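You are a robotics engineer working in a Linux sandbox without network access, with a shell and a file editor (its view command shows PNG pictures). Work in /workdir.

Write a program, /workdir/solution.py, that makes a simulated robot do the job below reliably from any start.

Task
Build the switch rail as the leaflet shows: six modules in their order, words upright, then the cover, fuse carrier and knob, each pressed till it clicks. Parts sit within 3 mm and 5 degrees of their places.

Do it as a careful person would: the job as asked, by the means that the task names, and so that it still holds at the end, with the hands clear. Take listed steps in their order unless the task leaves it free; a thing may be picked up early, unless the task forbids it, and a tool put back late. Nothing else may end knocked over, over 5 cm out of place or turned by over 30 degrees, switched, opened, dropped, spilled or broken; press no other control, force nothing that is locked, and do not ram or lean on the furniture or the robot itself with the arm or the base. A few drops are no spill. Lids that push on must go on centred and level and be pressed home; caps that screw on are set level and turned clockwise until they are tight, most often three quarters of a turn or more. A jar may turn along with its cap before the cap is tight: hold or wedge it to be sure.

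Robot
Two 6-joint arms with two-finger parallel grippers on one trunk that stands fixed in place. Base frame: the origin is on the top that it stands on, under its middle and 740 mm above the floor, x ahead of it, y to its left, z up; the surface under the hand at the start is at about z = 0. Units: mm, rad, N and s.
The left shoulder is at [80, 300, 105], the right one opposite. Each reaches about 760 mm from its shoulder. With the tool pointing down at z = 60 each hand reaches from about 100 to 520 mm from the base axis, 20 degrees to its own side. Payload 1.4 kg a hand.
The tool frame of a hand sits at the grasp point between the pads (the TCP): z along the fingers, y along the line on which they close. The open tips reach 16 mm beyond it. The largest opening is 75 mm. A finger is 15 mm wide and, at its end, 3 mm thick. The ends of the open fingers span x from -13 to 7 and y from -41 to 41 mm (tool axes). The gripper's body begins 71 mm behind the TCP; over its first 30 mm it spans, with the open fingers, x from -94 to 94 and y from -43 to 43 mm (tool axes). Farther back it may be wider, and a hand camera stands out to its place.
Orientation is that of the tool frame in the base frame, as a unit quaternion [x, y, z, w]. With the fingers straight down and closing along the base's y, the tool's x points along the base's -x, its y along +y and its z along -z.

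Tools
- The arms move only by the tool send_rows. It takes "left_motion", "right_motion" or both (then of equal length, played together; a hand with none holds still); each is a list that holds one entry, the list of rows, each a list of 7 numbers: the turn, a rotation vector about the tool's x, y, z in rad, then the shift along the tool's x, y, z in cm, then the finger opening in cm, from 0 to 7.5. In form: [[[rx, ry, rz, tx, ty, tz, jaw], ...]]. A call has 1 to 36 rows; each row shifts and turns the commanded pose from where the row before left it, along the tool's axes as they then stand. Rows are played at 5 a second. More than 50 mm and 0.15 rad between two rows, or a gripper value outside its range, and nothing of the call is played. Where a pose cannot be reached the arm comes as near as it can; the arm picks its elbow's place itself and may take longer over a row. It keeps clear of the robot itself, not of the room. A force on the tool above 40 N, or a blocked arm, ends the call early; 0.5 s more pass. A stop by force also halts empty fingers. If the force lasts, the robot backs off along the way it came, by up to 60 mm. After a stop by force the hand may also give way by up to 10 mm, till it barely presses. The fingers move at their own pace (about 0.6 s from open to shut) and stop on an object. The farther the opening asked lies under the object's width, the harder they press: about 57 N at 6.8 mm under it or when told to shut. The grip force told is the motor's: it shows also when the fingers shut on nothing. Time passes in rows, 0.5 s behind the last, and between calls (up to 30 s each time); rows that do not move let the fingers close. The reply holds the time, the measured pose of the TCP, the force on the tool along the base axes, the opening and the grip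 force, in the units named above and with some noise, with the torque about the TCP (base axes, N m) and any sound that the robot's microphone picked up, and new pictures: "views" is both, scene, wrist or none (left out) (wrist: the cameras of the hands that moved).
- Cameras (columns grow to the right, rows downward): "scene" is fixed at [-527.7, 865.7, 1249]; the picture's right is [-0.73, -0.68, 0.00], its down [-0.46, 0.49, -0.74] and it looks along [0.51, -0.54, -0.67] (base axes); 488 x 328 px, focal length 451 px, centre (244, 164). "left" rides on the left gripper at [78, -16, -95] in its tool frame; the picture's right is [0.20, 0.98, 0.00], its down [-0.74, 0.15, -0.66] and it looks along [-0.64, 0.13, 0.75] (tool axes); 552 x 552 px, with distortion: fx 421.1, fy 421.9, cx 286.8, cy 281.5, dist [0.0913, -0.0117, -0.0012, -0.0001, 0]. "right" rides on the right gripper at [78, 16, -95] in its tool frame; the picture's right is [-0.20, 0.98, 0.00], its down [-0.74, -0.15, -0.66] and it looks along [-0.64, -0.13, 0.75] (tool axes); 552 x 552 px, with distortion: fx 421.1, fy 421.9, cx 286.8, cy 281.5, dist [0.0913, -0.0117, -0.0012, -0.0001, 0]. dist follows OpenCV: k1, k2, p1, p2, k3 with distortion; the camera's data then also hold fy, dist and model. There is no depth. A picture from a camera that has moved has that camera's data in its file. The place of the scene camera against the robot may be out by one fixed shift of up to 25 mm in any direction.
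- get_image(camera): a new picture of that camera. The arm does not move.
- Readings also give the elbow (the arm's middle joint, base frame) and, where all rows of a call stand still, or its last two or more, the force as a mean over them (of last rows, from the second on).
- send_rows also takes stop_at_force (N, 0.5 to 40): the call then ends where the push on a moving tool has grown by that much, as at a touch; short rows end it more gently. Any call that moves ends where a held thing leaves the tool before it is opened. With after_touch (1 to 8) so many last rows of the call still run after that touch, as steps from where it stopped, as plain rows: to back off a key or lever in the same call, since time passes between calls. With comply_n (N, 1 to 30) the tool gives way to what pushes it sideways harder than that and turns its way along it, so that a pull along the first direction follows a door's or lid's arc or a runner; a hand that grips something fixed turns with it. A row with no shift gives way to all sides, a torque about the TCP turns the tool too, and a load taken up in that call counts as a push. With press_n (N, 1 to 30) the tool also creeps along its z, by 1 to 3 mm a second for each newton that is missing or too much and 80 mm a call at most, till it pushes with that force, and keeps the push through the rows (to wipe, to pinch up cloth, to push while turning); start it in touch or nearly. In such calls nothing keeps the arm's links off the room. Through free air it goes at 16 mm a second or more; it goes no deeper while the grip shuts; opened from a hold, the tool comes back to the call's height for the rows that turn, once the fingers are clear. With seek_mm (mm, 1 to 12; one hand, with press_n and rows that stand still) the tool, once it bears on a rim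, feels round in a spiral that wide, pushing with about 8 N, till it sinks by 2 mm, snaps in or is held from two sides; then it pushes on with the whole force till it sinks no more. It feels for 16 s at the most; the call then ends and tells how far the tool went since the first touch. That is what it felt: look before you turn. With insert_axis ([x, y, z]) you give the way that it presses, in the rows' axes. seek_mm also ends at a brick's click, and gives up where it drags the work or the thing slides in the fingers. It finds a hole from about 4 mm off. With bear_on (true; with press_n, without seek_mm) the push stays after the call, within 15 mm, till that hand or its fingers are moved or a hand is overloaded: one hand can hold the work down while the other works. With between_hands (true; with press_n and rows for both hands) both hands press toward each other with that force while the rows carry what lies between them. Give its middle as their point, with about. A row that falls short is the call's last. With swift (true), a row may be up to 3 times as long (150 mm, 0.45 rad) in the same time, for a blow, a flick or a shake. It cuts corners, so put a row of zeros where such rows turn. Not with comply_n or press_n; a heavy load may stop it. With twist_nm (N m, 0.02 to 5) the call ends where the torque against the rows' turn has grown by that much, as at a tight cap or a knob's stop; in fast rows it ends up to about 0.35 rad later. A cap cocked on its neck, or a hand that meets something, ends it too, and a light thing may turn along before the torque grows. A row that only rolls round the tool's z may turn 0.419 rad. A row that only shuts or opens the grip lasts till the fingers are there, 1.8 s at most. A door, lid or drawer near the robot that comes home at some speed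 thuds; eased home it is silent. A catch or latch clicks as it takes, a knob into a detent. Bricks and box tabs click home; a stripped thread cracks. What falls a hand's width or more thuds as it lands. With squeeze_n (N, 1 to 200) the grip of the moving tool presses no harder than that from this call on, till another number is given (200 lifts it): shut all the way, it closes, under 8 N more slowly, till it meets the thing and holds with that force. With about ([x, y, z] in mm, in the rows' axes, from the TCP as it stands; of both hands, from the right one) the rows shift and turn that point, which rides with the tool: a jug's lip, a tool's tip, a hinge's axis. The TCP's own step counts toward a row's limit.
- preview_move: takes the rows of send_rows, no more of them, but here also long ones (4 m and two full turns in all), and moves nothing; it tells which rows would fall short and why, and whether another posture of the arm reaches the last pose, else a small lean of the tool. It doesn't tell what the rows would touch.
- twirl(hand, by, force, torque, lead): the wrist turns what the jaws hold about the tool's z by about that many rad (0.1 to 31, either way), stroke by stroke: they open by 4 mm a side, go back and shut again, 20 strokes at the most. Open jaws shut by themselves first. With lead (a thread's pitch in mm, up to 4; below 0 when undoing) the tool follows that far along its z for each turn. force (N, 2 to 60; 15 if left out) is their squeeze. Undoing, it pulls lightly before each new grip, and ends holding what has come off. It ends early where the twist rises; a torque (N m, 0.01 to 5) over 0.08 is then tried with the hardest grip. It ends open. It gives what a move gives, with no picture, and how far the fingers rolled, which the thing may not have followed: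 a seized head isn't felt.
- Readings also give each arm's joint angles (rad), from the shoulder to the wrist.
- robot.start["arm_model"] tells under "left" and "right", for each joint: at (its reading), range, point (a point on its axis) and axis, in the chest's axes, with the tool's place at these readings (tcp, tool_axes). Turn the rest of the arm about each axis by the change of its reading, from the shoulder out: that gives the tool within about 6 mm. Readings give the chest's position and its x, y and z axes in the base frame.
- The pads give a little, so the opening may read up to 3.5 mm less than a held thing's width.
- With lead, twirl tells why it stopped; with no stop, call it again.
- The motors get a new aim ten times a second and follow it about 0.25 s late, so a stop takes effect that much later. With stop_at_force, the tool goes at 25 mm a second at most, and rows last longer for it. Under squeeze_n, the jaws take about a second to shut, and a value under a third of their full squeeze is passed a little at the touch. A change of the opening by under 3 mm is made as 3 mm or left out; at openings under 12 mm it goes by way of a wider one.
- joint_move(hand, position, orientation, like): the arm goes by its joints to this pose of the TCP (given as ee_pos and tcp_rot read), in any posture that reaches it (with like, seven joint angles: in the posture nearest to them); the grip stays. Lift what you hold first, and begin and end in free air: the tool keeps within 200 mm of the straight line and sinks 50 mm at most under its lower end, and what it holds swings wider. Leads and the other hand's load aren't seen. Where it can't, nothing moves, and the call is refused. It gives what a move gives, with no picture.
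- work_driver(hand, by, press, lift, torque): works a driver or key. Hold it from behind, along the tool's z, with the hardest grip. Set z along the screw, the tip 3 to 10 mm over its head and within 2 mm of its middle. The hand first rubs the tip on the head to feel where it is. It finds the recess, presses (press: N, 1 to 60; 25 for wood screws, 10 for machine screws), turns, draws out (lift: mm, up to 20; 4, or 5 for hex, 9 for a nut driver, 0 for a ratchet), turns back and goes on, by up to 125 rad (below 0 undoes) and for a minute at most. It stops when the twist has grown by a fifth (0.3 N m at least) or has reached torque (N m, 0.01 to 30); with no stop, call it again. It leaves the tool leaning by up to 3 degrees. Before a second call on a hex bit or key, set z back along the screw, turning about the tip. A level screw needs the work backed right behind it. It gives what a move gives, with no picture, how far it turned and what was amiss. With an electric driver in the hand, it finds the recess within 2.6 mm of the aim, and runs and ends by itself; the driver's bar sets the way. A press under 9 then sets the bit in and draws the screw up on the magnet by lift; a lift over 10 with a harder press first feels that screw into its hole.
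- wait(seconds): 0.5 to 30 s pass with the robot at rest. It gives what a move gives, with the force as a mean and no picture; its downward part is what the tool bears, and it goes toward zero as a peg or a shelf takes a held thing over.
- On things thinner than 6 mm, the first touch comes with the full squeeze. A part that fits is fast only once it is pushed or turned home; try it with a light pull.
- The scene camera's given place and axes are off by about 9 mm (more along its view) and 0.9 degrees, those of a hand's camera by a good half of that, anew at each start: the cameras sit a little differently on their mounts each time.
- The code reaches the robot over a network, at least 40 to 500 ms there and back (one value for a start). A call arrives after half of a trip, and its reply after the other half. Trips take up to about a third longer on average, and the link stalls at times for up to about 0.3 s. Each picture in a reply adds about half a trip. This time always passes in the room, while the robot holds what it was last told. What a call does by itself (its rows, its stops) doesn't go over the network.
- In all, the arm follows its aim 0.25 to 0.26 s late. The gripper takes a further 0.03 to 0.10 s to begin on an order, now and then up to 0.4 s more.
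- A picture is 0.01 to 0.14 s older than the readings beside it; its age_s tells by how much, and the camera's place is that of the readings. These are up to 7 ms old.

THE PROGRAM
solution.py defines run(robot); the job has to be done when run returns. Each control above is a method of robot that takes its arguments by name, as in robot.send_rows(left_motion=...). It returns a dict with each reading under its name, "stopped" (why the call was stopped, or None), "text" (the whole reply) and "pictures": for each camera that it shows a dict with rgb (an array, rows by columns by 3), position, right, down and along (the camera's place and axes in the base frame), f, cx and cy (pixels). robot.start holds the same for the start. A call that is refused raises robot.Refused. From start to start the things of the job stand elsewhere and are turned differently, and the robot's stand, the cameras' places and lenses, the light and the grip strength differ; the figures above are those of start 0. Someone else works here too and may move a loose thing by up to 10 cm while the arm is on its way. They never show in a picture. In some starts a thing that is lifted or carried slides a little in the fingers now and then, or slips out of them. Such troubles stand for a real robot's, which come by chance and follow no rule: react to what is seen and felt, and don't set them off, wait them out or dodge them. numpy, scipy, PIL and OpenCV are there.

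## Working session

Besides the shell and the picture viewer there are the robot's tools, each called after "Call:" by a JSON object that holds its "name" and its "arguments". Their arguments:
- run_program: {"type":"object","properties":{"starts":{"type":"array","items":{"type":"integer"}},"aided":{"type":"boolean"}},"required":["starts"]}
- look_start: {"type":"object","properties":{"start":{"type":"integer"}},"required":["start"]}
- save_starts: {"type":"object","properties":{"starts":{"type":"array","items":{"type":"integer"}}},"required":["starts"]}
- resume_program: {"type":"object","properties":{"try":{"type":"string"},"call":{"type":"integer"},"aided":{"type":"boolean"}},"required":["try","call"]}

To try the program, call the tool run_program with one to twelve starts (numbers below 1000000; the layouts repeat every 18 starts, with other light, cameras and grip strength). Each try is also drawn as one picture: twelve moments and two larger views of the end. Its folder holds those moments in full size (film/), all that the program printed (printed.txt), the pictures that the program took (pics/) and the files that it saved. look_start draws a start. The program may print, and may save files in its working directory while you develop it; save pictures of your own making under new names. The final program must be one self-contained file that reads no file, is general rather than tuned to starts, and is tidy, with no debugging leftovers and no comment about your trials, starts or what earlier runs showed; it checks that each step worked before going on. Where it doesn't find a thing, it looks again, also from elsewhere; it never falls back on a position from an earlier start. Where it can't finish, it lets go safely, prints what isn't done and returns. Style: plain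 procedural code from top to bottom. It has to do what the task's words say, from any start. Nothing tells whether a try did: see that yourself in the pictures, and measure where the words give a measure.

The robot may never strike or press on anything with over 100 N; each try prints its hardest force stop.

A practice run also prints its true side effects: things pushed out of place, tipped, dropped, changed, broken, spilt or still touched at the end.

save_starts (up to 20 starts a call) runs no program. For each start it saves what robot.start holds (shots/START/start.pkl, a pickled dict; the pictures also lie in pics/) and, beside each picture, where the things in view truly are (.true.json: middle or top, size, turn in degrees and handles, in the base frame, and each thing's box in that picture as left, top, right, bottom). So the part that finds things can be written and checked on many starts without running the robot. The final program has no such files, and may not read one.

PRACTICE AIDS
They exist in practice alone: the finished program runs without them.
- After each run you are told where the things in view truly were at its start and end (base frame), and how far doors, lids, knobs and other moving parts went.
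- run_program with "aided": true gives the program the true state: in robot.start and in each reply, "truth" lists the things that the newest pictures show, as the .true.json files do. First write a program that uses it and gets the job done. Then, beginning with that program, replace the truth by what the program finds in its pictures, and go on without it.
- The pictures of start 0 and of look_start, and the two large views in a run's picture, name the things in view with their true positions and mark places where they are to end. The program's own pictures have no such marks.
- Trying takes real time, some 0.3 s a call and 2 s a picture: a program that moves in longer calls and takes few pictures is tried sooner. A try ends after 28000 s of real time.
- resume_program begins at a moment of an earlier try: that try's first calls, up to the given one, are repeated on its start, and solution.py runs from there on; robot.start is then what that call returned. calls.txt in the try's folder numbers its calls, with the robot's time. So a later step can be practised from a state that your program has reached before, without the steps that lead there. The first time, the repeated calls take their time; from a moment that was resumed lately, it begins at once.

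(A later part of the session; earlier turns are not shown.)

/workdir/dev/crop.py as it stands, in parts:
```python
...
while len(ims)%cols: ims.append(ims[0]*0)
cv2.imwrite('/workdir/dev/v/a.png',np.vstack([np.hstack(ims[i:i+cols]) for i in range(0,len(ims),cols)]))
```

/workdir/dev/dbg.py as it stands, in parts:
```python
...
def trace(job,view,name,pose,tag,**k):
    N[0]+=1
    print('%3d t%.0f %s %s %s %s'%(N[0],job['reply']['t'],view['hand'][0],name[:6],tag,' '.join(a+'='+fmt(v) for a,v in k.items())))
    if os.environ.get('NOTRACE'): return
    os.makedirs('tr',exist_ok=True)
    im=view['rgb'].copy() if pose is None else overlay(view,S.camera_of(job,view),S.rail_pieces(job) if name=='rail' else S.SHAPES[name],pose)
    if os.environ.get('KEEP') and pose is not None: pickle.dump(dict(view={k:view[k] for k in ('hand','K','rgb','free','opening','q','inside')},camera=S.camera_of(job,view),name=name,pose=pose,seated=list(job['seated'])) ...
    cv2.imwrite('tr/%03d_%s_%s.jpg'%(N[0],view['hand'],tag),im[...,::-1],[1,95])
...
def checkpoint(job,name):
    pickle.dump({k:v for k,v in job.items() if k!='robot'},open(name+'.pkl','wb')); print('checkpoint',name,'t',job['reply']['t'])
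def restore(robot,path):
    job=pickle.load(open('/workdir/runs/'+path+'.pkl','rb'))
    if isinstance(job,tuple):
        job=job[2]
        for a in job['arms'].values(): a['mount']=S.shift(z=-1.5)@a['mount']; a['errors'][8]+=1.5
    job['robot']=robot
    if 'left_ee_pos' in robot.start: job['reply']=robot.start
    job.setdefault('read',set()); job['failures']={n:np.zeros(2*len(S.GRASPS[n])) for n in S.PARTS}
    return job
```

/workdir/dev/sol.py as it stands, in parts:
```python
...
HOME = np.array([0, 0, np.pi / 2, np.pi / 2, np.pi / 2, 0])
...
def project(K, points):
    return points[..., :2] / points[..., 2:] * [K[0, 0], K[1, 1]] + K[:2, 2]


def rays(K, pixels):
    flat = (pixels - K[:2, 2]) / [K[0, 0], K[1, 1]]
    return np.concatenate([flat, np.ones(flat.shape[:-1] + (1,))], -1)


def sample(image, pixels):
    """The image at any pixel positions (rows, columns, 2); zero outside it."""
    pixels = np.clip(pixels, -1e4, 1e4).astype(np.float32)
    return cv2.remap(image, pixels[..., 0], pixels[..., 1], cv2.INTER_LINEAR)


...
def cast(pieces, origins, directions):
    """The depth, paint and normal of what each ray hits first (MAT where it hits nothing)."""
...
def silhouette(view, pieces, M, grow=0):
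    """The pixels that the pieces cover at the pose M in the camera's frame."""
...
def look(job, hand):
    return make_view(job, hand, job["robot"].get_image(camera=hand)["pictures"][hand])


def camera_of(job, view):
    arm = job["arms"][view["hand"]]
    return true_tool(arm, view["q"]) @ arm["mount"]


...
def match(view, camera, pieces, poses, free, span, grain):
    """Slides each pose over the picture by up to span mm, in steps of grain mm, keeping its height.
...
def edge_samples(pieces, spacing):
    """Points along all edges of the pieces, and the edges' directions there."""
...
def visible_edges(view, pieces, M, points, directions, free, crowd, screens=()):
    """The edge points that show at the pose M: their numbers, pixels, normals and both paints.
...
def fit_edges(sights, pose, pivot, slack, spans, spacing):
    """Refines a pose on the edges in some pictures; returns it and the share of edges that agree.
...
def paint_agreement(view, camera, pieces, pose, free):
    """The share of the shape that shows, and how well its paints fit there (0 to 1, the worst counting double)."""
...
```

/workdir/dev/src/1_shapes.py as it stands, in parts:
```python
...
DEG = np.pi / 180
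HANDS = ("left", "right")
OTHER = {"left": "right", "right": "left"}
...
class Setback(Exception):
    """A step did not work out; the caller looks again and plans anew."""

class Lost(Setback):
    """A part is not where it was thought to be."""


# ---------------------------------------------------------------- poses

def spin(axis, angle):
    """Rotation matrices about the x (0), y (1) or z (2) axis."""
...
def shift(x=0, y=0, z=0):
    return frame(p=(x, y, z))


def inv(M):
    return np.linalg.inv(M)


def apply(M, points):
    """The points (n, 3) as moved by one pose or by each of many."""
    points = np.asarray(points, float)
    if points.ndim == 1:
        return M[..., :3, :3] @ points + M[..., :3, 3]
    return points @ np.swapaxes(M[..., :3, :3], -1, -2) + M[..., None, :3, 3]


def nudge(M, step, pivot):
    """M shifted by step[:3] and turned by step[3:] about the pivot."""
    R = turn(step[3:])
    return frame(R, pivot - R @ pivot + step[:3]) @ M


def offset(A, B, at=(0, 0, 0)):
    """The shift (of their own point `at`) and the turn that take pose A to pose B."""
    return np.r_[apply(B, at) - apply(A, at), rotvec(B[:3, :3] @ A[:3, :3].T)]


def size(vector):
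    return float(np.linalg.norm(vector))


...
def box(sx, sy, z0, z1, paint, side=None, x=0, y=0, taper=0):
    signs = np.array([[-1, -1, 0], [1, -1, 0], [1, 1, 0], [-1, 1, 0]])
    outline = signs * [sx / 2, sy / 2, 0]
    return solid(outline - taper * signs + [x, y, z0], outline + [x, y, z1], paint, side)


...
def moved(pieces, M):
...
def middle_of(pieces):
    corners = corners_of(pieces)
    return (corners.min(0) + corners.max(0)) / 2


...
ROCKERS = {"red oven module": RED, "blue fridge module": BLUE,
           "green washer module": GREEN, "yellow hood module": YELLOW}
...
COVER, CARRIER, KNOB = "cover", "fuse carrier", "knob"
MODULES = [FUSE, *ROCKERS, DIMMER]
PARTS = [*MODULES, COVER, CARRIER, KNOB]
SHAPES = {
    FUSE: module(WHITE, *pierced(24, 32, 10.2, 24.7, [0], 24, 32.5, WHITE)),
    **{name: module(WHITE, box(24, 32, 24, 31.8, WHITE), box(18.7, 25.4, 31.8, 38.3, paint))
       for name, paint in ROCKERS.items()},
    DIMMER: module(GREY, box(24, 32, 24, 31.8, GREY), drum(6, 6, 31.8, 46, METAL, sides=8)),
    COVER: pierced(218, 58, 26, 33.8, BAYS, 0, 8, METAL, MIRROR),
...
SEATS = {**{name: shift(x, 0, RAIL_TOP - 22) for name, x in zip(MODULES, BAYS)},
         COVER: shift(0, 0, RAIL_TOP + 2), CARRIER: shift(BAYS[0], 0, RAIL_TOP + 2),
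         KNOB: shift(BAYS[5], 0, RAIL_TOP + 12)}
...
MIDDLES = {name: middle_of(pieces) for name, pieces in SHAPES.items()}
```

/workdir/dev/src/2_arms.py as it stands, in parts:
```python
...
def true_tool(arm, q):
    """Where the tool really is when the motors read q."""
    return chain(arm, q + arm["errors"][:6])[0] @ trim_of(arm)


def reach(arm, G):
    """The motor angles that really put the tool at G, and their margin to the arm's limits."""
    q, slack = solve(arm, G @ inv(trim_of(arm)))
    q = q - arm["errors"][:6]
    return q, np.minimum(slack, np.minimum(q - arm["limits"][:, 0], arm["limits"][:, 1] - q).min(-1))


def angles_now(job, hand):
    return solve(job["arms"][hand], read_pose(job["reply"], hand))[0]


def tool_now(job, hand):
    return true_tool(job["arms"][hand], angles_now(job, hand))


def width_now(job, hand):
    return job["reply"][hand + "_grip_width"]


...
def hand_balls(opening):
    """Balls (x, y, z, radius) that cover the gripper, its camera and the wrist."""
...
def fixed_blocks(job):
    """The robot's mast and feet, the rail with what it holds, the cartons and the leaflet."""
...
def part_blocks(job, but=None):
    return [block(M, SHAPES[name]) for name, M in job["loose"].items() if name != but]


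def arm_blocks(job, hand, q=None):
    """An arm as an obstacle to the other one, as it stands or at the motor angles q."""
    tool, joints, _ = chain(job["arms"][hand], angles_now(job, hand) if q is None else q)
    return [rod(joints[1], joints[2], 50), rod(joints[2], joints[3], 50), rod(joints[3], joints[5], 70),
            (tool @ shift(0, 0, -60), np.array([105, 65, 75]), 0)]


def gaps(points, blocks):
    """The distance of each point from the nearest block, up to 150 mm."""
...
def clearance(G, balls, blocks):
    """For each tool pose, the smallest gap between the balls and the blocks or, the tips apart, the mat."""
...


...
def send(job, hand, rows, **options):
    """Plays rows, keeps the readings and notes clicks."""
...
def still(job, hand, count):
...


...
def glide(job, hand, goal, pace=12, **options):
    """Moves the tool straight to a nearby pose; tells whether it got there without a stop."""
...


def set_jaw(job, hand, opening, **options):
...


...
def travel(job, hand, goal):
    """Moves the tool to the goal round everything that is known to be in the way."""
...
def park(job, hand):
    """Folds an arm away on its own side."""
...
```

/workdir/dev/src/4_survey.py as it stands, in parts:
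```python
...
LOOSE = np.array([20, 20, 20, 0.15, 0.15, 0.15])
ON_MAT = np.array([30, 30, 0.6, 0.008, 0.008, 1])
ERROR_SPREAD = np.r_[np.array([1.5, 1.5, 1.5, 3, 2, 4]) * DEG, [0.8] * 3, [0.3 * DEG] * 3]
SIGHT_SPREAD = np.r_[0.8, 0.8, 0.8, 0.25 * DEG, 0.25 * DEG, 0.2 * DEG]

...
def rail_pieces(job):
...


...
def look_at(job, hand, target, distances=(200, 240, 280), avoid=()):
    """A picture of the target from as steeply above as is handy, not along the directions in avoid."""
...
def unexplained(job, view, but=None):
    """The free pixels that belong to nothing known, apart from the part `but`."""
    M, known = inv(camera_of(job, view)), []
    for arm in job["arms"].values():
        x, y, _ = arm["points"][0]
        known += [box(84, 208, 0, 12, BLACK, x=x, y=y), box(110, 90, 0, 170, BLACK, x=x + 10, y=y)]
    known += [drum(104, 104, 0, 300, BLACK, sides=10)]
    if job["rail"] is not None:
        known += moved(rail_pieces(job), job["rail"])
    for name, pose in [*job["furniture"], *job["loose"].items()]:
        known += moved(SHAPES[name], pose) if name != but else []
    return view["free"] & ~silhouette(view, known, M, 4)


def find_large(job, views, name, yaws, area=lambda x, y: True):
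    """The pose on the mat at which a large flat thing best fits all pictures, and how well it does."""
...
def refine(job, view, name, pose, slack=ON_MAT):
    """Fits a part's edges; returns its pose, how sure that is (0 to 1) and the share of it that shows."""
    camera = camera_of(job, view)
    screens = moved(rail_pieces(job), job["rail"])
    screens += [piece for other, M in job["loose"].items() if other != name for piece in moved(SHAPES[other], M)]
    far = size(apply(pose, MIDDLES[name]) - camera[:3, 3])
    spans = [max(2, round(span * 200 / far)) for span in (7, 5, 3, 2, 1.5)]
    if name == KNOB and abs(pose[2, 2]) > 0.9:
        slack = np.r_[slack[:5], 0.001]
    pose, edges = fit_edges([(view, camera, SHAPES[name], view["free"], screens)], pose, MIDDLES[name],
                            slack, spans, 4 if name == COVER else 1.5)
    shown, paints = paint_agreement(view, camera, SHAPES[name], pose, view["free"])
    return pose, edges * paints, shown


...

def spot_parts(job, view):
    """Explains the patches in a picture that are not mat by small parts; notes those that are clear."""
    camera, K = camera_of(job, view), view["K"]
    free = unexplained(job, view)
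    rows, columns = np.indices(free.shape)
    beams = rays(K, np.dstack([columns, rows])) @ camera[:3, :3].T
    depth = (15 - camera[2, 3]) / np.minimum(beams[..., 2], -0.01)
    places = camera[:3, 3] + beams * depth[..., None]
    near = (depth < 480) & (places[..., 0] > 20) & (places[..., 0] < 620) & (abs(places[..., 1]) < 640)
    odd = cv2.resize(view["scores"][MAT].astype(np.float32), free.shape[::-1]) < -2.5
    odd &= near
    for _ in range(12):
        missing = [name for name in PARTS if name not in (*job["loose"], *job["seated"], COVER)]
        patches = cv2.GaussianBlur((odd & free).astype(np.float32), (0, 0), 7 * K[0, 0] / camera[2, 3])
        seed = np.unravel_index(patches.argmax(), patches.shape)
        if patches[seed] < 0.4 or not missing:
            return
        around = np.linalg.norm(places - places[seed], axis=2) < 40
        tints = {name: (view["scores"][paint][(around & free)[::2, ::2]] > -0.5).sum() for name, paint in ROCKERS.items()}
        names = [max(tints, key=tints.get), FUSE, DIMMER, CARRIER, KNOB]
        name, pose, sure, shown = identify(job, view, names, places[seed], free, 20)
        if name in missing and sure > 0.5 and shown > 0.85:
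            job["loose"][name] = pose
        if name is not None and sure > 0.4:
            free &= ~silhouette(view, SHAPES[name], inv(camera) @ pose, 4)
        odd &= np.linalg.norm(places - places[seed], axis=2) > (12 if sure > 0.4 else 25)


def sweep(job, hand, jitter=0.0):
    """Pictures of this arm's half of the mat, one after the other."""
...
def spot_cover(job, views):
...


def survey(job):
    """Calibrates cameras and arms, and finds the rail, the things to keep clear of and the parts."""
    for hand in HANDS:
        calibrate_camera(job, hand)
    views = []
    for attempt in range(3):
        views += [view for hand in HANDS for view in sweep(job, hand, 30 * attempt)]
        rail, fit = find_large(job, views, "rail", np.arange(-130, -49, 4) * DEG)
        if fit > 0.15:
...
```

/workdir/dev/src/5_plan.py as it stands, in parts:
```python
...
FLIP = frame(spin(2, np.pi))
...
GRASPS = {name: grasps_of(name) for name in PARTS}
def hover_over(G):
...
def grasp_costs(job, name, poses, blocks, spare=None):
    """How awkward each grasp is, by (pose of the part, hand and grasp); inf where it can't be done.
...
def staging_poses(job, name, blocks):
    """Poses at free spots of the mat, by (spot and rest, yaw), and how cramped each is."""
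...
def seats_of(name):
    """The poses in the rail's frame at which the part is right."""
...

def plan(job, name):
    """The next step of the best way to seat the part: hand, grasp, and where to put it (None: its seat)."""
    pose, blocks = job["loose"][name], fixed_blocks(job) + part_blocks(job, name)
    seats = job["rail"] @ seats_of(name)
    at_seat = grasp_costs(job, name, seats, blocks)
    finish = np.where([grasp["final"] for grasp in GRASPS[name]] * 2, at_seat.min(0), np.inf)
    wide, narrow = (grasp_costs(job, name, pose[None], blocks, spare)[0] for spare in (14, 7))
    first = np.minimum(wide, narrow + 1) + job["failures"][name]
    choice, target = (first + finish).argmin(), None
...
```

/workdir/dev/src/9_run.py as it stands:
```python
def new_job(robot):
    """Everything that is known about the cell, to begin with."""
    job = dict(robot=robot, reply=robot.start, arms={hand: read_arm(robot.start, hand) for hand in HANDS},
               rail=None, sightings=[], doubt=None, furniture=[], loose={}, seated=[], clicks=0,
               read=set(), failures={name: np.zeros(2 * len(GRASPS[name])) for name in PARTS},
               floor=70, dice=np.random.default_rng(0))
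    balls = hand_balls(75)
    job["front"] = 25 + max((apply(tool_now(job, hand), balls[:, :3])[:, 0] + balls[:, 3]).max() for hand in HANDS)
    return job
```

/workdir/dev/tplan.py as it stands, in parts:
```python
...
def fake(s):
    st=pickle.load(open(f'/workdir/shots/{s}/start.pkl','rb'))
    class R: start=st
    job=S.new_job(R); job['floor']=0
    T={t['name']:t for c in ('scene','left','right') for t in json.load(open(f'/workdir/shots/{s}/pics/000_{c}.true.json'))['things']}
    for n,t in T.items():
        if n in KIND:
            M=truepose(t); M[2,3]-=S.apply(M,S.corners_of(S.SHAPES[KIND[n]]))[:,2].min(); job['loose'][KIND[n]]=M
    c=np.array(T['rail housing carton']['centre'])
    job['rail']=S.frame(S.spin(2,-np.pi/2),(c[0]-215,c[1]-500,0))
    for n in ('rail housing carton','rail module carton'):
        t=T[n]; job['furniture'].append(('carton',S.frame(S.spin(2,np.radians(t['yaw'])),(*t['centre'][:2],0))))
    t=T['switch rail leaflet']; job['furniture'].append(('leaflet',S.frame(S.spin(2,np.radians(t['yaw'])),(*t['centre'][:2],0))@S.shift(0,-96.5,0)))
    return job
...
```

```bash
cd /workdir/dev; python3 - <<'EOF'
def sub(f,a,b,n=1):
    s=open(f).read(); assert s.count(a)>=1,(f,a); open(f,'w').write(s.replace(a,b) if n==0 else s.replace(a,b,n))
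f='src/4_survey.py'
sub(f,'''ON_MAT = np.array([30, 30, 0.6, 0.008, 0.008, 1])
''','''ON_MAT = np.array([30, 30, 0.6, 0.008, 0.008, 1])
NEAR_MAT = np.array([30, 30, 2.5, 0.012, 0.012, 1])
''')
sub(f,'''    for name, pose in [*job["furniture"], *job["loose"].items()]:
        known += moved(SHAPES[name], pose) if name != but else []
''','''    for name, pose in [*job["furniture"], *job["loose"].items()]:
        known += moved(SHAPES[name], pose) if name != but else []
    arm = job["arms"][view["hand"]]
    if arm["load"] is not None:
        known += moved(SHAPES[arm["load"]["name"]], true_tool(arm, view["q"]) @ arm["load"]["pose"])
''')
sub(f,"    return pose, edges * paints, shown","    return pose, edges * np.sqrt(paints), shown")
sub(f,'''def spot_parts(job, view):''','''def missing(job):
    held = [arm["load"]["name"] for arm in job["arms"].values() if arm["load"] is not None]
    return [name for name in PARTS if name not in (*job["loose"], *job["seated"], *held)]


def forget(job, name):
    if name in job["loose"]:
        job["last"][name] = job["loose"].pop(name)[:3, 3]
    job["read"].discard(name)


def recognise(job, view, name):
    """Checks a module's top against those of the others; swaps the names if another fits far better."""
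    if name not in MODULES:
        return name
    M = inv(camera_of(job, view)) @ job["loose"][name]
    outline = project(view["K"], apply(M, box(24, 32, 24, 46, MAT)["corners"]))
    pixels = np.dstack(np.meshgrid(*np.linspace(outline.min(0), outline.max(0), 40).T))
    area = np.ptp(outline, axis=0).prod() * (M[2, 3] / view["K"][0, 0] / 40) ** 2
    scores = np.array([sample(score.astype(np.float32), pixels / 2).ravel() for score in view["scores"]])
    scores[MAT], scores[[WHITE, GREY, METAL]] = np.maximum(scores[MAT], -2), scores[[WHITE, GREY, METAL]].max(0)
    scores *= area * sample(unexplained(job, view, name).astype(np.float32), pixels).ravel()
    beams, fits = rays(view["K"], pixels).reshape(-1, 3) @ M[:3, :3], {}
    for other in set(MODULES) & {*job["loose"], *missing(job)}:
        fits[other] = scores[cast(SHAPES[other], inv(M)[:3, 3], beams)[1], np.arange(len(beams))].sum()
    best = max(fits, key=lambda other: fits[other] + 150 * (other == name))
    if best != name:
        print("    SWAP", name, best, {k[:4]: int(v) for k, v in fits.items()})  #DBG
        poses = {best: job["loose"].pop(name), name: job["loose"].pop(best, None)}
        job["loose"].update({key: pose for key, pose in poses.items() if pose is not None})
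        job["read"] -= {name, best}
    return best


def find_near(job, view, name, span):
    """Fits a part within span mm of its last place; returns as refine does, and notes a sure fit."""
    old, middle = job["loose"][name], MIDDLES[name]
    turned = np.array([nudge(old, np.r_[0, 0, 0, 0, 0, angle * DEG], apply(old, middle)) for angle in (-5, 0, 5)])
    matches = match(view, camera_of(job, view), SHAPES[name], turned, unexplained(job, view, name), span, 1.5)
    fits = [refine(job, view, name, pose, NEAR_MAT) for pose in [old] + [pose for _, pose in matches[:1]]]
    pose, sure, shown = max(fits, key=lambda fit: fit[1])
    if sure > 0.42 and shown > 0.3:
        job["loose"][name] = nudge(old, offset(old, pose, middle) * [1, 1, 0, 0, 0, 1], apply(old, middle))
    return pose, sure, shown


def take_stock(job, view, but=None):
    """Brings the places of the parts that a near picture shows up to date."""
    camera = camera_of(job, view)
    for name in PARTS:
        if name == but or name not in job["loose"] or size(job["loose"][name][:3, 3] - camera[:3, 3]) > 330:
            continue
        if paint_agreement(view, camera, SHAPES[name], job["loose"][name], unexplained(job, view, name))[0] > 0.8:
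            old = job["loose"][name]  #DBG
            pose, sure, shown = find_near(job, view, name, 15)
            if sure < 0.42 or size(offset(old, pose, MIDDLES[name])[:2]) > 5: trace(job, view, name, pose, "stock", sure=sure, shown=shown, moved=offset(old, pose, MIDDLES[name]))  #DBG
            if sure < 0.25:
                forget(job, name)
            elif sure > 0.42:
                recognise(job, view, name)
    if missing(job):
        spot_parts(job, view)


def spot_parts(job, view):''')
sub(f,'''        missing = [name for name in PARTS if name not in (*job["loose"], *job["seated"], COVER)]
''','''        wanted = [name for name in missing(job) if name != COVER]
''')
sub(f,"or not missing:","or not wanted:")
sub(f,'''        if name in missing and sure > 0.5 and shown > 0.85:
            job["loose"][name] = pose
''','''        label = name if name in wanted or name not in MODULES else wanted[0] if wanted[0] in MODULES else None
        if name is not None: trace(job, view, name, pose, "spot", sure=sure, shown=shown, at=pose[:3, 3], label=label)  #DBG
        if label in wanted and sure > 0.55 and shown > 0.85:
            job["loose"][label] = pose
            recognise(job, view, label)
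''')
sub(f,'''def survey(job):''','''def search(job, name):
    """Pictures of where a part was last, from several sides, and then of the whole mat."""
    place = job["last"].get(name, np.zeros(3))
    hands = HANDS if place[1] > 0 else HANDS[::-1]
    if name in job["last"]:
        seen_along = []
        for hand in (hands[0], hands[0], hands[abs(place[1]) < 200]):
            view = look_at(job, hand, place * [1, 1, 0], (240, 280, 320), seen_along)
            if view is not None:
                seen_along.append(camera_of(job, view)[:3, :3] @ [0, -0.25, 0.97])
                yield view
    for hand in hands:
        yield from sweep(job, hand, 60)


def locate(job, name):
    """Makes sure that the part's place is known."""
    if name in job["loose"]:
        return
    views = []
    for view in search(job, name):
        views = [*views[-3:], view]
        take_stock(job, view)
        if COVER in missing(job):
            spot_cover(job, views)
        if name in job["loose"]:
            return
    raise Unseen("the %s is not in sight" % name)


def survey(job):''')
sub('src/1_shapes.py','''class Lost(Setback):
    """A part is not where it was thought to be."""
''','''class Lost(Setback):
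    """A part is not where it was thought to be."""


class Unseen(Setback):
    """A part does not show anywhere on the mat."""
''')
sub('src/5_plan.py','''def plan(job, name):''','''def spare_place(job, name, number):
    """A free place near the hand at which the part can be set down with the grasp that holds it."""
    blocks = fixed_blocks(job) + part_blocks(job)
    poses, cramp = staging_poses(job, name, blocks)
    poses = poses.reshape(-1, 4, 4)
    here = tool_now(job, HANDS[number // len(GRASPS[name])])[:3, 3]
    cost = grasp_costs(job, name, poses, blocks)[:, number] + cramp.ravel()
    cost += np.linalg.norm(poses[:, :3, 3] - here, axis=1) / 100 + job["dice"].random(len(cost))
    if np.isinf(cost.min()):
        raise Setback("no place to set the %s down" % name)
    return poses[cost.argmin()]


def plan(job, name):''')
EOF
cat > src/6_handling.py <<'EOF'
# ---------------------------------------------------------------- picking and putting down

HELD_FAST = np.array([1, 0.1, 1, 0.001, 0.001, 0.002])
SLIPPED = np.array([5, 0.3, 5, 0.01, 0.2, 0.02])


def read_word(job, view, pose):
    """Tells which end of the rocker bears the word: 1 if the pose has it right, -1 if reversed, 0 if unclear."""
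    M = inv(camera_of(job, view)) @ pose @ shift(z=38.4)
    eye = inv(M)[:3, 3]
    xs, ys = np.meshgrid(np.arange(-7.5, 7.6, 0.25), np.arange(-11, 11.1, 0.25))
    pixels = project(view["K"], apply(M, np.dstack([xs, ys, 0 * xs])))
    if eye[2] / size(eye) ** 2 < 0.5 / 230 or sample(view["free"].astype(np.float32), pixels).min() < 0.9:
        return 0
    face = sample(view["tones"], pixels)[..., 0]
    ink = abs(face - cv2.GaussianBlur(face, (0, 0), 5))
    below, above = (ink[(abs(xs) > 3) & (abs(xs) < 6.5) & (abs(ys - y) < 3)].mean() for y in (-6, 6))
    if not below > 3 * above: print("    word %.2f %.2f" % (below, above), "slant %.2f" % (eye[2] / size(eye)))  #DBG
    return int(below > 1.8 * above) - int(above > 1.8 * below)


def track(job, view, name, span=15):
    """The part's pose as this picture shows it, if it is still near where it was last seen."""
    old = job["loose"][name]  #DBG
    pose, sure, shown = find_near(job, view, name, span)
    trace(job, view, name, pose, "track", sure=sure, shown=shown, moved=offset(old, pose, MIDDLES[name]))  #DBG
    if sure <= 0.42 or shown <= 0.3:
        forget(job, name)
        raise Lost("the %s is not where it was" % name)
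    if recognise(job, view, name) != name:
        raise Lost("that is not the %s" % name)
    way = read_word(job, view, pose) if name in ROCKERS else 0
    if way:
        job["read"].add(name)
    if way < 0:
        job["loose"][name] = job["loose"][name] @ FLIP
        raise Lost("the %s lies the other way round" % name)
    return pose


def see_load(job, view):
    """Finds how the part lies in the fingers, allowing for a slip only if the picture asks for it."""
    arm = job["arms"][view["hand"]]
    load, pieces, middle = arm["load"], SHAPES[arm["load"]["name"]], MIDDLES[arm["load"]["name"]]
    fit = lambda start, slack: fit_edges([(view, arm["mount"], pieces, view["free"], ())], start, middle, slack,
                                         (12, 8, 5, 3, 2), 3 if load["name"] == COVER else 1.2)
    fits = [fit(load["pose"], HELD_FAST), fit(load["pose"], SLIPPED)]
    if max(edges for _, edges in fits) < 0.6:
        down = -camera_of(job, view)[2, :3] @ arm["mount"][:3, :3].T
        fits += [fit(nudge(load["pose"], np.r_[down * drop, 0, angle * DEG, 0], np.array([0, 0, 10])), SLIPPED)
                 for drop in (0, 4, 8) for angle in (-16, -8, 0, 8, 16)]
    pose, edges = max(fits, key=lambda item: item[1] + 0.08 * (item is fits[0]))
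    paints = paint_agreement(view, arm["mount"], pieces, pose, view["free"])[1]
    trace(job, view, load["name"], camera_of(job, view) @ inv(arm["mount"]) @ pose, "load", edges=edges, e0=fits[0][1], e1=fits[1][1], paints=paints, moved=offset(load["pose"], pose, middle), w=view["opening"])  #DBG
    if edges * np.sqrt(paints) < 0.35 or abs(view["opening"] - load["width"]) > 3:
        raise Setback("the %s does not lie in the fingers as it should" % load["name"])
    load["pose"] = pose


def settle(job, hand, goal, tolerance=1.0):
    """Glides to the goal and makes up for the joints' friction."""
    for _ in range(4):
        if not glide(job, hand, goal, stop_at_force=15):
            raise Setback("the %s hand met something" % hand)
        miss = offset(tool_now(job, hand), goal)
        if size(miss[:3]) < tolerance and size(miss[3:]) < 0.015:
            return
    print("    UNSETTLED", miss * [1, 1, 1, 57, 57, 57], angles_now(job, hand), reach(job["arms"][hand], goal), job["reply"][hand + "_wrist_force"], job["reply"]["text"][:200])  #DBG
    if size(miss[:3]) > 3:
        raise Setback("the %s hand does not get there" % hand)


def pick(job, hand, name, grasp):
    """Steers the open fingers round the part by sight, shuts them and lifts it a little."""
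    arm = job["arms"][hand]
    park(job, OTHER[hand])
    arm["jaw"] = grasp["opening"]
    travel(job, hand, hover_over(job["loose"][name] @ grasp["pose"]))
    for _ in range(3):
        view = look(job, hand)
        goal = track(job, view, name) @ grasp["pose"]
        miss = offset(tool_now(job, hand), hover_over(goal))
        if size(miss[:3]) < 3.5 and size(miss[3:]) < 0.04:
            break
        glide(job, hand, hover_over(goal))
    take_stock(job, view, name)
    if name not in job["loose"] or clearance(goal, hand_balls(grasp["opening"]), part_blocks(job, name)) < -6:
        raise Setback("something is in the way of taking the %s" % name)
    settle(job, hand, goal, 1.5)
    pose = track(job, look(job, hand), name, 5)
    if size(offset(tool_now(job, hand), pose @ grasp["pose"])[:3]) > 1.3:
        settle(job, hand, pose @ grasp["pose"], 1.2)
    if grasp["final"] and name in MODULES:
        arm["jaw"] = grasp["width"] + 7
        send(job, hand, still(job, hand, 5), press_n=3)
    held = inv(tool_now(job, hand)) @ pose
    width = set_jaw(job, hand, 0)
    print("    closed", width, offset(inv(grasp["pose"]), held) * [1, 1, 1, 57, 57, 57])  #DBG
    if not -4 < width - grasp["width"] < 2:
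        set_jaw(job, hand, grasp["opening"])
        raise Setback("the fingers did not close properly on the %s" % name)
    squared = offset(held, inv(grasp["pose"]), -held[:3, :3].T @ held[:3, 3]) * [0, 1, 0, 1, 0, 1]
    arm["load"] = dict(name=name, pose=nudge(held, squared, np.zeros(3)), width=width, grasp=grasp)
    job["last"][name] = job["loose"].pop(name)[:3, 3]
    glide(job, hand, hover_over(tool_now(job, hand)))
    see_load(job, look(job, hand))


def let_go(job, hand, pose):
    """Opens the fingers from the part, which stays at the pose, and draws them back."""
    arm = job["arms"][hand]
    set_jaw(job, hand, arm["load"]["grasp"]["width"] + 14)
    job["loose"][arm["load"]["name"]], arm["load"] = pose, None
    glide(job, hand, hover_over(tool_now(job, hand)))


def lower(job, hand, target):
    """Lowers the held part until it touches the mat at the target pose, and lets go."""
    load = job["arms"][hand]["load"]
    goal = target @ inv(load["pose"])
    for _ in range(2):
        if not glide(job, hand, shift(z=8) @ goal, stop_at_force=12):
            break
    else:
        glide(job, hand, shift(z=-9) @ goal, stop_at_force=6)
    pose = tool_now(job, hand) @ load["pose"]
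    print("    put", offset(target, pose) * [1, 1, 1, 57, 57, 57], job["reply"][hand + "_wrist_force"])  #DBG
    let_go(job, hand, shift(*(pose - target)[:2, 3]) @ target)


def put_down(job, hand, target):
    """Carries the held part to a pose on the mat, sets it down and looks at it."""
    load = job["arms"][hand]["load"]
    travel(job, hand, hover_over(target @ inv(load["pose"])))
    view = look(job, hand)
    see_load(job, view)
    take_stock(job, view)
    if gaps(apply(target, edge_samples(SHAPES[load["name"]], 15)[0]), part_blocks(job)).min() < 6:
        raise Setback("the place for the %s is not free" % load["name"])
    lower(job, hand, target)
    track(job, look(job, hand), load["name"])


def recover(job, hand):
    """After a setback: sets down what the hand still holds and lifts the hand clear."""
    arm = job["arms"][hand]
    load = arm["load"]
    send(job, hand, still(job, hand, 1))
    if load is not None and width_now(job, hand) < min(load["width"] - 2, 4):
        job["last"][load["name"]], arm["load"] = tool_now(job, hand)[:3, 3], None
        job["read"].discard(load["name"])
    if tool_now(job, hand)[2, 3] < 130:
        glide(job, hand, hover_over(tool_now(job, hand)), stop_at_force=25)
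    if arm["load"] is not None:
        target = spare_place(job, load["name"], load["grasp"]["number"])
        travel(job, hand, shift(z=10) @ hover_over(target @ inv(load["pose"])))
        lower(job, hand, target)
EOF
cat > src/7_fitting.py <<'EOF'
# ---------------------------------------------------------------- pressing parts home

DEPTHS = {**{name: 22 for name in MODULES}, COVER: 9, CARRIER: 9, KNOB: 12}


def see_seat(job, view, name, part, rail):
    """The rail's pose as a close picture shows it round the part, which is at the pose `part`."""
    camera = camera_of(job, view)
    free = view["free"] & ~silhouette(view, SHAPES[name], inv(camera) @ part, 7)
    mouth = SEATS[name][:3, 3] + [0, 0, DEPTHS[name]]
    pose, agreement = fit_edges([(view, camera, rail_pieces(job), free, ())], rail, mouth,
                                np.r_[4, 4, 4, [0.02] * 3], (16, 12, 8, 5, 3, 2), 2)
    trace(job, view, "rail", pose, "rail", ag=agreement, moved=offset(job["rail"], pose, mouth), part=offset(SEATS[name], inv(pose) @ part))  #DBG
    if agreement < 0.5:
        raise Setback("the seat of the %s does not show clearly" % name)
    return pose


def feel_in(job, hand, name, seat):
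    """Lowers the part lightly, aiming anew after each miss, until it sinks into the seat (a pose as seen)."""
    held, depth = job["arms"][hand]["load"]["pose"], DEPTHS[name]
    places = np.dstack(np.meshgrid(*[np.arange(-3, 3.1, 0.25)] * 2))
    belief = np.exp(-np.linalg.norm(places, axis=2) / 0.6)
    where = lambda: (inv(seat) @ tool_now(job, hand) @ held)[:3, 3]
    for _ in range(6):
        aim = places.reshape(-1, 2)[cv2.GaussianBlur(belief, (0, 0), 2).argmax()]
        for height in (4.5, 3, 1.5):
            glide(job, hand, seat @ shift(*aim, depth + height) @ inv(held))
        send(job, hand, still(job, hand, 6), press_n=5)
        print("    probe", aim, where(), job["reply"].get(hand + "_mean force"))  #DBG
        if where()[2] < depth - 3:
            return True
        belief *= 1 - 0.85 * np.exp(-np.square(places - where()[:2]).sum(2) / 0.8)
    glide(job, hand, seat @ shift(z=depth + 4) @ inv(held))
    return False


def enter(job, hand, name):
    """Steers the held part into the mouth of its seat; returns the rail's pose as seen, and the seat in it."""
    arm, rail = job["arms"][hand], job["rail"]
    load, seats = arm["load"], seats_of(name)
    poses = shift(z=35) @ rail @ seats @ inv(load["pose"])
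    around = fixed_blocks(job) + part_blocks(job) + arm_blocks(job, OTHER[hand])
    room = clearance(poses, hand_balls(load["width"]), around)
    seat = seats[(np.minimum(reach(arm, poses)[1], 0.4) + np.minimum(room, 10) / 20).argmax()]
    above = lambda height: rail @ shift(z=height) @ seat @ inv(load["pose"])
    travel(job, hand, above(38))
    for _ in range(4):
        for height in (20 if name == COVER else DEPTHS[name] + 5, None):
            view = look(job, hand)
            see_load(job, view)
            rail = see_seat(job, view, name, tool_now(job, hand) @ load["pose"], rail)
            if height:
                glide(job, hand, above(height))
        if feel_in(job, hand, name, rail @ seat):
            return rail, seat
    raise Setback("the %s does not go into its seat" % name)


def press(job, hand, clicks):
    """Presses along the fingers, harder and harder, until there have been more than so many clicks."""
    for force in (20, 30):
        if job["clicks"] == clicks:
            send(job, hand, still(job, hand, 10), press_n=force)
            print("    pressed", force, tool_now(job, hand)[:3, 3], job["reply"][hand + "_wrist_force"])  #DBG


def see_in_seat(job, hand, name, rail, seat):
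    """Looks at a part that was let go in its seat: the rail's pose as seen, and how high the part stands."""
    view = look(job, hand)
    rail = see_seat(job, view, name, rail @ seat, rail)
    sight = (view, camera_of(job, view) , SHAPES[name], view["free"], moved(rail_pieces(job), rail))
    fits = [fit_edges([sight], rail @ shift(z=z) @ seat, MIDDLES[name], np.r_[0.03, 0.03, 4, [0.002] * 3], (8, 5, 3, 2), 1.5)
            for z in np.arange(-3, DEPTHS[name] + 3, 3)]
    pose, edges = max(fits, key=lambda fit: fit[1])
    trace(job, view, name, pose, "seat", edges=edges, off=offset(seat, inv(rail) @ pose))  #DBG
    if edges < 0.4:
        forget(job, name)
        raise Lost("the %s is not in its seat" % name)
    return rail, (inv(rail) @ pose - seat)[2, 3]


def insert(job, hand, name):
    """Puts the held part in its seat and presses it till it has clicked and sits home."""
    arm, clicks = job["arms"][hand], job["clicks"]
    rail, seat = enter(job, hand, name)
    held = arm["load"]["pose"]
    send(job, hand, still(job, hand, 8), press_n=8)
    print("    slid", offset(seat, inv(rail) @ tool_now(job, hand) @ held) * [1, 1, 1, 57, 57, 57])  #DBG
    if name in MODULES:
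        set_jaw(job, hand, 37)
    press(job, hand, clicks)
    print("    down", offset(seat, inv(rail) @ tool_now(job, hand) @ held) * [1, 1, 1, 57, 57, 57])  #DBG
    let_go(job, hand, job["rail"] @ seat)
    rail, height = see_in_seat(job, hand, name, rail, seat)
    if job["clicks"] == clicks or height > 2:
        print("NOT HOME", job["clicks"] - clicks, height)
    del job["loose"][name]
    job["seated"].append(name)


def fit_part(job, name):
    """Finds a part, regrasps it as needed and seats it; tells whether that worked out."""
    for _ in range(30):
        hand = grasp = None
        try:
            locate(job, name)
            hand, grasp, target = plan(job, name)
            print("PLAN", name, hand, grasp["width"], grasp["opening"], "tilt %.0f" % (np.arccos(-(job["loose"][name] @ grasp["pose"])[2, 2]) / DEG), job["loose"][name][:2, 3], "->", "seat" if target is None else (target[:2, 3], target[2, 2].round()), "c%.1f" % job["dbg1"])  #DBG
            pick(job, hand, name, grasp)
            if target is None:
                insert(job, hand, name)
                return True
            put_down(job, hand, target)
            job["failures"][name][:] = 0
        except Setback as why:
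            print("SETBACK", why)
            on_setback(job, why)  #DBG
            if grasp is not None:
                job["failures"][name][grasp["number"]] += 0.3 if isinstance(why, Lost) else 1.5
                recover(job, hand)
    return False
EOF
sed -i 's/loose={}, seated=\[\], clicks=0,/loose={}, last={}, seated=[], clicks=0,/' src/9_run.py
cat >> dbg.py <<'EOF'
SB=[0]
def on_setback(job,why):
    SB[0]+=1
    if not isinstance(why,S.Lost) or 'other way' not in str(why): checkpoint(job,'sb%d'%SB[0])
    if SB[0]>=int(os.environ.get('MAXSB',12)): raise RuntimeError('too many setbacks')
S.on_setback=on_setback
EOF
sed -i "s/job.setdefault('read',set());/job.setdefault('read',set()); job.setdefault('last',{}); job['floor']=job['floor'] or 35;/" dbg.py
sed -i "s/job\['floor'\]=0/job['floor']=35/" tplan.py
./build.sh; python3 -c "import dbg"; cat ../solution.py
```

```text
import sys,os; sys.path.insert(0,'/workdir/dev'); os.environ['KEEP']='1'
from dbg import *
def run(robot):
    job=restore(robot,'017_start7/white0')
    for n in S.PARTS[len(job['seated']):]:
        S.fit_part(job,n); checkpoint(job,'c'+str(S.PARTS.index(n)))
```

Call:
{"name": "resume_program", "arguments": {"try": "017_start7", "call": 74}}

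```text
start 7: the program crashed; ended at 378 s after 100 calls; force stops 0; side effects: none; picture: runs/019_start7/film.png
truly, at the start (base frame, mm): white fuse module middle [390.0, -131.0, 17.0], turned 137.0 degrees; red oven module middle [145.0, -224.0, 14.0], turned 35.0 degrees; blue fridge module middle [235.0, 140.0, 14.0], turned -35.0 degrees; green washer module middle [140.0, -139.0, 14.0], turned 161.0 degrees; yellow hood module middle [401.0, 331.0, 14.0], turned -131.0 degrees; grey dimmer module middle [365.0, 52.0, 14.0], turned -39.0 degrees; switch rail cover middle [370.0, -268.0, 4.0], turned 173.0 degrees; black fuse carrier middle [350.0, -378.0, 10.0], turned -21.0 degrees; dimmer knob middle [436.0, 67.0, 9.0], turned -21.0 degrees; rail housing carton middle [515.0, 460.0, 30.0], turned -92.0 degrees; rail module carton middle [515.0, -540.0, 30.0], turned -88.0 degrees; switch rail leaflet middle [624.0, -40.0, 133.0], turned -90.0 degrees
truly, at the end (base frame, mm): white fuse module middle [300.0, 38.0, 37.0], turned -90.0 degrees; red oven module middle [300.0, 1.0, 52.0], turned -90.0 degrees; blue fridge module middle [235.0, 140.0, 14.0], turned -35.0 degrees; green washer module middle [140.0, -139.0, 14.0], turned 161.0 degrees; yellow hood module middle [401.0, 331.0, 14.0], turned -131.0 degrees; grey dimmer module middle [365.0, 52.0, 14.0], turned -39.0 degrees; switch rail cover middle [370.0, -268.0, 4.0], turned 173.0 degrees; black fuse carrier middle [350.0, -378.0, 10.0], turned -21.0 degrees; dimmer knob middle [436.0, 67.0, 9.0], turned -21.0 degrees; switch rail leaflet middle [624.0, -40.0, 133.0], turned -90.0 degrees; rail housing carton middle [515.0, 460.0, 30.0], turned -92.0 degrees
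load edges=0.67 e0=0.67 e1=0.63 paints=0.94 moved=[-0.0 0.0 -0.0 0.0 0.0 0.0] w=31.00
 18 t308 r rail rail ag=0.99 moved=[-0.7 -1.5 -0.8 0.3 0.3 0.0] part=[-0.7 -0.1 42.0 -0.3 -0.2 0.5]
 19 t310 r red ov load edges=0.82 e0=0.66 e1=0.82 paints=0.94 moved=[2.1 -0.0 -0.7 -0.1 9.0 -0.2] w=31.00
 20 t310 r rail rail ag=0.93 moved=[-1.0 -1.0 -0.7 0.4 0.3 0.0] part=[5.1 -0.7 27.7 0.2 -9.0 -0.0]
    probe [0. 0.] [-1.15  0.07 21.2 ] [0.56, 0.73, 4.68]
    probe [0.25 0.  ] [ 0.3  -0.18 21.18] [0.8, 0.4, 4.3]
    probe [0.   0.25] [-0.46 -0.02 21.07] [0.48, 0.34, 3.91]
    probe [0.5  0.75] [ 1.1   0.03 20.99] [0.81, 1.01, 3.73]
    probe [0. 1.] [ 1.1   0.53 21.16] [-0.35, -0.6, 4.17]
    probe [-0.25  1.  ] [-1.62  0.05 21.06] [-0.12, 0.13, 4.29]
 21 t349 r red ov load edges=0.74 e0=0.62 e1=0.74 paints=0.93 moved=[0.6 0.1 2.4 -0.1 7.8 -0.1] w=31.00
 22 t349 r rail rail ag=0.97 moved=[-1.0 -0.2 -1.3 0.3 0.3 0.0] part=[2.5 0.7 21.4 0.1 -7.7 0.1]
 23 t351 r red ov load edges=0.62 e0=0.51 e1=0.62 paints=0.91 moved=[1.3 -0.0 1.8 -0.0 9.4 -0.3] w=31.00
 24 t351 r rail rail ag=0.97 moved=[0.3 -0.9 -0.8 0.4 0.2 -0.1] part=[4.4 -0.8 23.5 -0.3 -10.2 0.2]
    probe [0. 0.] [-1.09 -0.72 18.31] [-0.52, -1.4, 3.94]
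    slid [-1.19 -0.92 18.01 -0.06 -0.28  0.37]
    pressed 20 [299.64   4.56  75.79] [-0.1, -6.6, 17.1]
    pressed 30 [298.31   4.74  71.16] [-1.1, -11.7, 28.4]
    down [-1.61 -3.23 10.24 -0.26 -0.71 -0.08]
 25 t373 r rail rail ag=0.88 moved=[0.6 -0.6 -0.1 1.0 0.3 -0.3] part=[0.6 -0.3 -0.7 0.0 -0.6 0.1]
 26 t373 r red ov seat edges=0.32 off=[0.0 0.0 -4.3 0.0 -0.0 -0.0]
SETBACK the red oven module is not in its seat
checkpoint sb1 t 373.2
Traceback (most recent call last):
  File "solution.py", line 6, in run
    S.fit_part(job,n); checkpoint(job,'c'+str(S.PARTS.index(n)))
    ~~~~~~~~~~^^^^^^^
  File "/workdir/dev/sol.py", line 1597, in fit_part
    locate(job, name)
    ~~~~~~^^^^^^^^^^^
  File "/workdir/dev/sol.py", line 1157, in locate
    for view in search(job, name):
                ~~~~~~^^^^^^^^^^^
  File "/workdir/dev/sol.py", line 1143, in search
    for hand in (hands[0], hands[0], hands[abs(place[1]) < 200]):
                                     ~~~~~^^^^^^^^^^^^^^^^^^^^^
TypeError: tuple indices must be integers or slices, not numpy.bool
```

```bash
cd /workdir; head -34 runs/019_start7/printed.txt | cut -c1-330; cat > dev/zoom.py <<'EOF'
from dbg import *
import sys,glob
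# zoom.py cols scale half pkl.. : zoomed overlay (flipped) around the traced part; append :r for raw
cols,sc,half=int(sys.argv[1]),int(sys.argv[2]),int(sys.argv[3]); ims=[]
for f in sys.argv[4:]:
    raw=f.endswith(':r'); o=pickle.load(open(f.split(':')[0],'rb')); v=o['view']
    pcs=S.rail_pieces(dict(seated=o['seated'])) if o['name']=='rail' else S.SHAPES[o['name']]
    im=cv2.resize(v['rgb'],None,fx=sc,fy=sc,interpolation=cv2.INTER_CUBIC)
    im=(255*(im/255.)**.7).astype(np.uint8)
    if not raw:
        P,D=S.edge_samples(pcs,.8); idx,px,*_=S.visible_edges(v,pcs,S.inv(o['camera'])@o['pose'],P,D,v['free'],0)
        for u in px: cv2.circle(im,tuple(np.round((u+.5)*sc-.5).astype(int)),1,(255,0,255),-1)
    c=S.project(v['K'],S.apply(S.inv(o['camera'])@o['pose'],S.middle_of(pcs))) if o['name'] not in('rail',S.COVER) else np.array([287,270])
    c=np.clip(c.astype(int),half,552-half)
    im=im[(c[1]-half)*sc:(c[1]+half)*sc,(c[0]-half)*sc:(c[0]+half)*sc][::-1,::-1,::-1].copy()
    cv2.putText(im,f.split('/')[-1],(4,14),0,0.5,(0,255,255),1); ims.append(im)
while len(ims)%cols: ims.append(ims[0]*0)
cv2.imwrite('/workdir/dev/v/a.png',np.vstack([np.hstack(ims[i:i+cols]) for i in range(0,len(ims),cols)]))
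EOF
cd dev; T=../runs/019_start7/tr; python3 zoom.py 3 3 85 $T/017.pkl:r $T/017.pkl $T/019.pkl
```

```text
PLAN red oven module left 46 60 tilt 30 [ 160.82 -212.92] -> (array([165.09, -11.67]), np.float64(0.0)) c2.8
  1 t198 l red ov track sure=0.88 shown=1.00 moved=[3.3 -1.8 4.4 -1.1 0.9 0.4]
  2 t200 l red ov track sure=0.87 shown=1.00 moved=[0.5 -0.2 4.9 -1.2 0.9 -0.1]
  3 t203 l red ov track sure=0.87 shown=1.00 moved=[-0.8 -0.0 4.3 -1.1 1.0 -0.1]
  4 t206 l red ov track sure=0.61 shown=1.00 moved=[-2.2 -0.4 4.7 -1.3 0.9 0.2]
    closed 45.0 [-0.19 -0.05 -0.74 -0.05  0.23  0.26]
  5 t213 l red ov load edges=0.81 e0=0.81 e1=0.80 paints=0.71 moved=[0.7 -0.1 -0.8 -0.0 0.0 0.0] w=45.00
  6 t220 l red ov load edges=0.89 e0=0.89 e1=0.88 paints=0.74 moved=[-0.1 0.0 0.1 -0.0 -0.0 0.1] w=45.00
    t227 None stopped in row 2 (left hand): the force on the tool changed by as much as was asked; the commanded pose now li [0.2, 0.7, -0.3]
    put [ 1.66 -4.07  2.11 -0.6  -0.35  0.21] [0.2, 0.7, -0.3]
  7 t230 l red ov track sure=0.82 shown=1.00 moved=[-0.1 -0.2 2.7 -1.4 -0.1 0.2]
PLAN red oven module right 46 60 tilt 45 [166.57 -15.96] -> (array([425., -90.]), np.float64(1.0)) c0.5
  8 t249 r red ov track sure=0.70 shown=1.00 moved=[-1.4 3.1 0.5 -0.3 -0.3 -0.3]
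  9 t251 r red ov track sure=0.71 shown=1.00 moved=[0.2 0.0 1.0 -0.5 -0.2 -0.2]
 10 t254 r red ov track sure=0.56 shown=1.00 moved=[-0.4 -0.5 0.5 -0.4 0.0 1.2]
    closed 45.0 [-0.05  0.25  0.98 -0.83 -0.18 -0.55]
 11 t259 r red ov load edges=0.80 e0=0.80 e1=0.83 paints=0.36 moved=[-0.2 -0.2 0.7 -0.0 0.0 -0.1] w=45.00
 12 t270 r red ov load edges=0.87 e0=0.87 e1=0.86 paints=0.84 moved=[0.5 0.1 -0.6 0.0 0.0 -0.0] w=45.00
    t276 None stopped in row 3 (right hand): the force on the tool changed by as much as was asked; the commanded pose now l [-0.5, -0.7, -0.4]
    put [-0.98  3.06 -0.74  1.39  0.59 -0.22] [-0.5, -0.7, -0.4]
 13 t279 r red ov track sure=0.85 shown=1.00 moved=[1.3 -2.7 -0.2 0.3 0.6 -0.4]
PLAN red oven module right 32 46 tilt 0 [425.31 -89.67] -> seat c0.3
 14 t290 r red ov track sure=0.94 shown=1.00 moved=[-1.2 0.4 -1.1 0.4 -0.0 0.3]
 15 t296 r red ov track sure=0.90 shown=0.97 moved=[0.1 -0.3 -1.2 0.5 -0.0 -0.1]
    closed 31.0 [ 0.66 -0.24 -3.1  -0.17  0.02 -0.28]
 16 t304 r red ov load edges=0.95 e0=0.95 e1=0.96 paints=0.93 moved=[0.2 0.1 0.5 0.0 0.0 0.0] w=31.00
 17 t308 r red ov load edges=0.67 e0=0.67 e1=0.63 paints=0.94 moved=[-0.0 0.0 -0.0 0.0 0.0 0.0] w=31.00
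 18 t308 r rail rail ag=0.99 moved=[-0.7 -1.5 -0.8 0.3 0.3 0.0] part=[-0.7 -0.1 42.0 -0.3 -0.2 0.5]
 19 t310 r red ov load edges=0.82 e0=0.66 e1=0.82 paints=0.94 moved=[2.1 -0.0 -0.7 -0.1 9.0 -0.2] w=31.00
 20 t310 r rail rail ag=0.93 moved=[-1.0 -1.0 -0.7 0.4 0.3 0.0] part=[5.1 -0.7 27.7 0.2 -9.0 -0.0]
    probe [0. 0.] [-1.15  0.07 21.2 ] [0.56, 0.73, 4.68]
    probe [0.25 0.  ] [ 0.3  -0.18 21.18] [0.8, 0.4, 4.3]
    probe [0.   0.25] [-0.46 -0.02 21.07] [0.48, 0.34, 3.91]
    probe [0.5  0.75] [ 1.1   0.03 20.99] [0.81, 1.01, 3.73]
```

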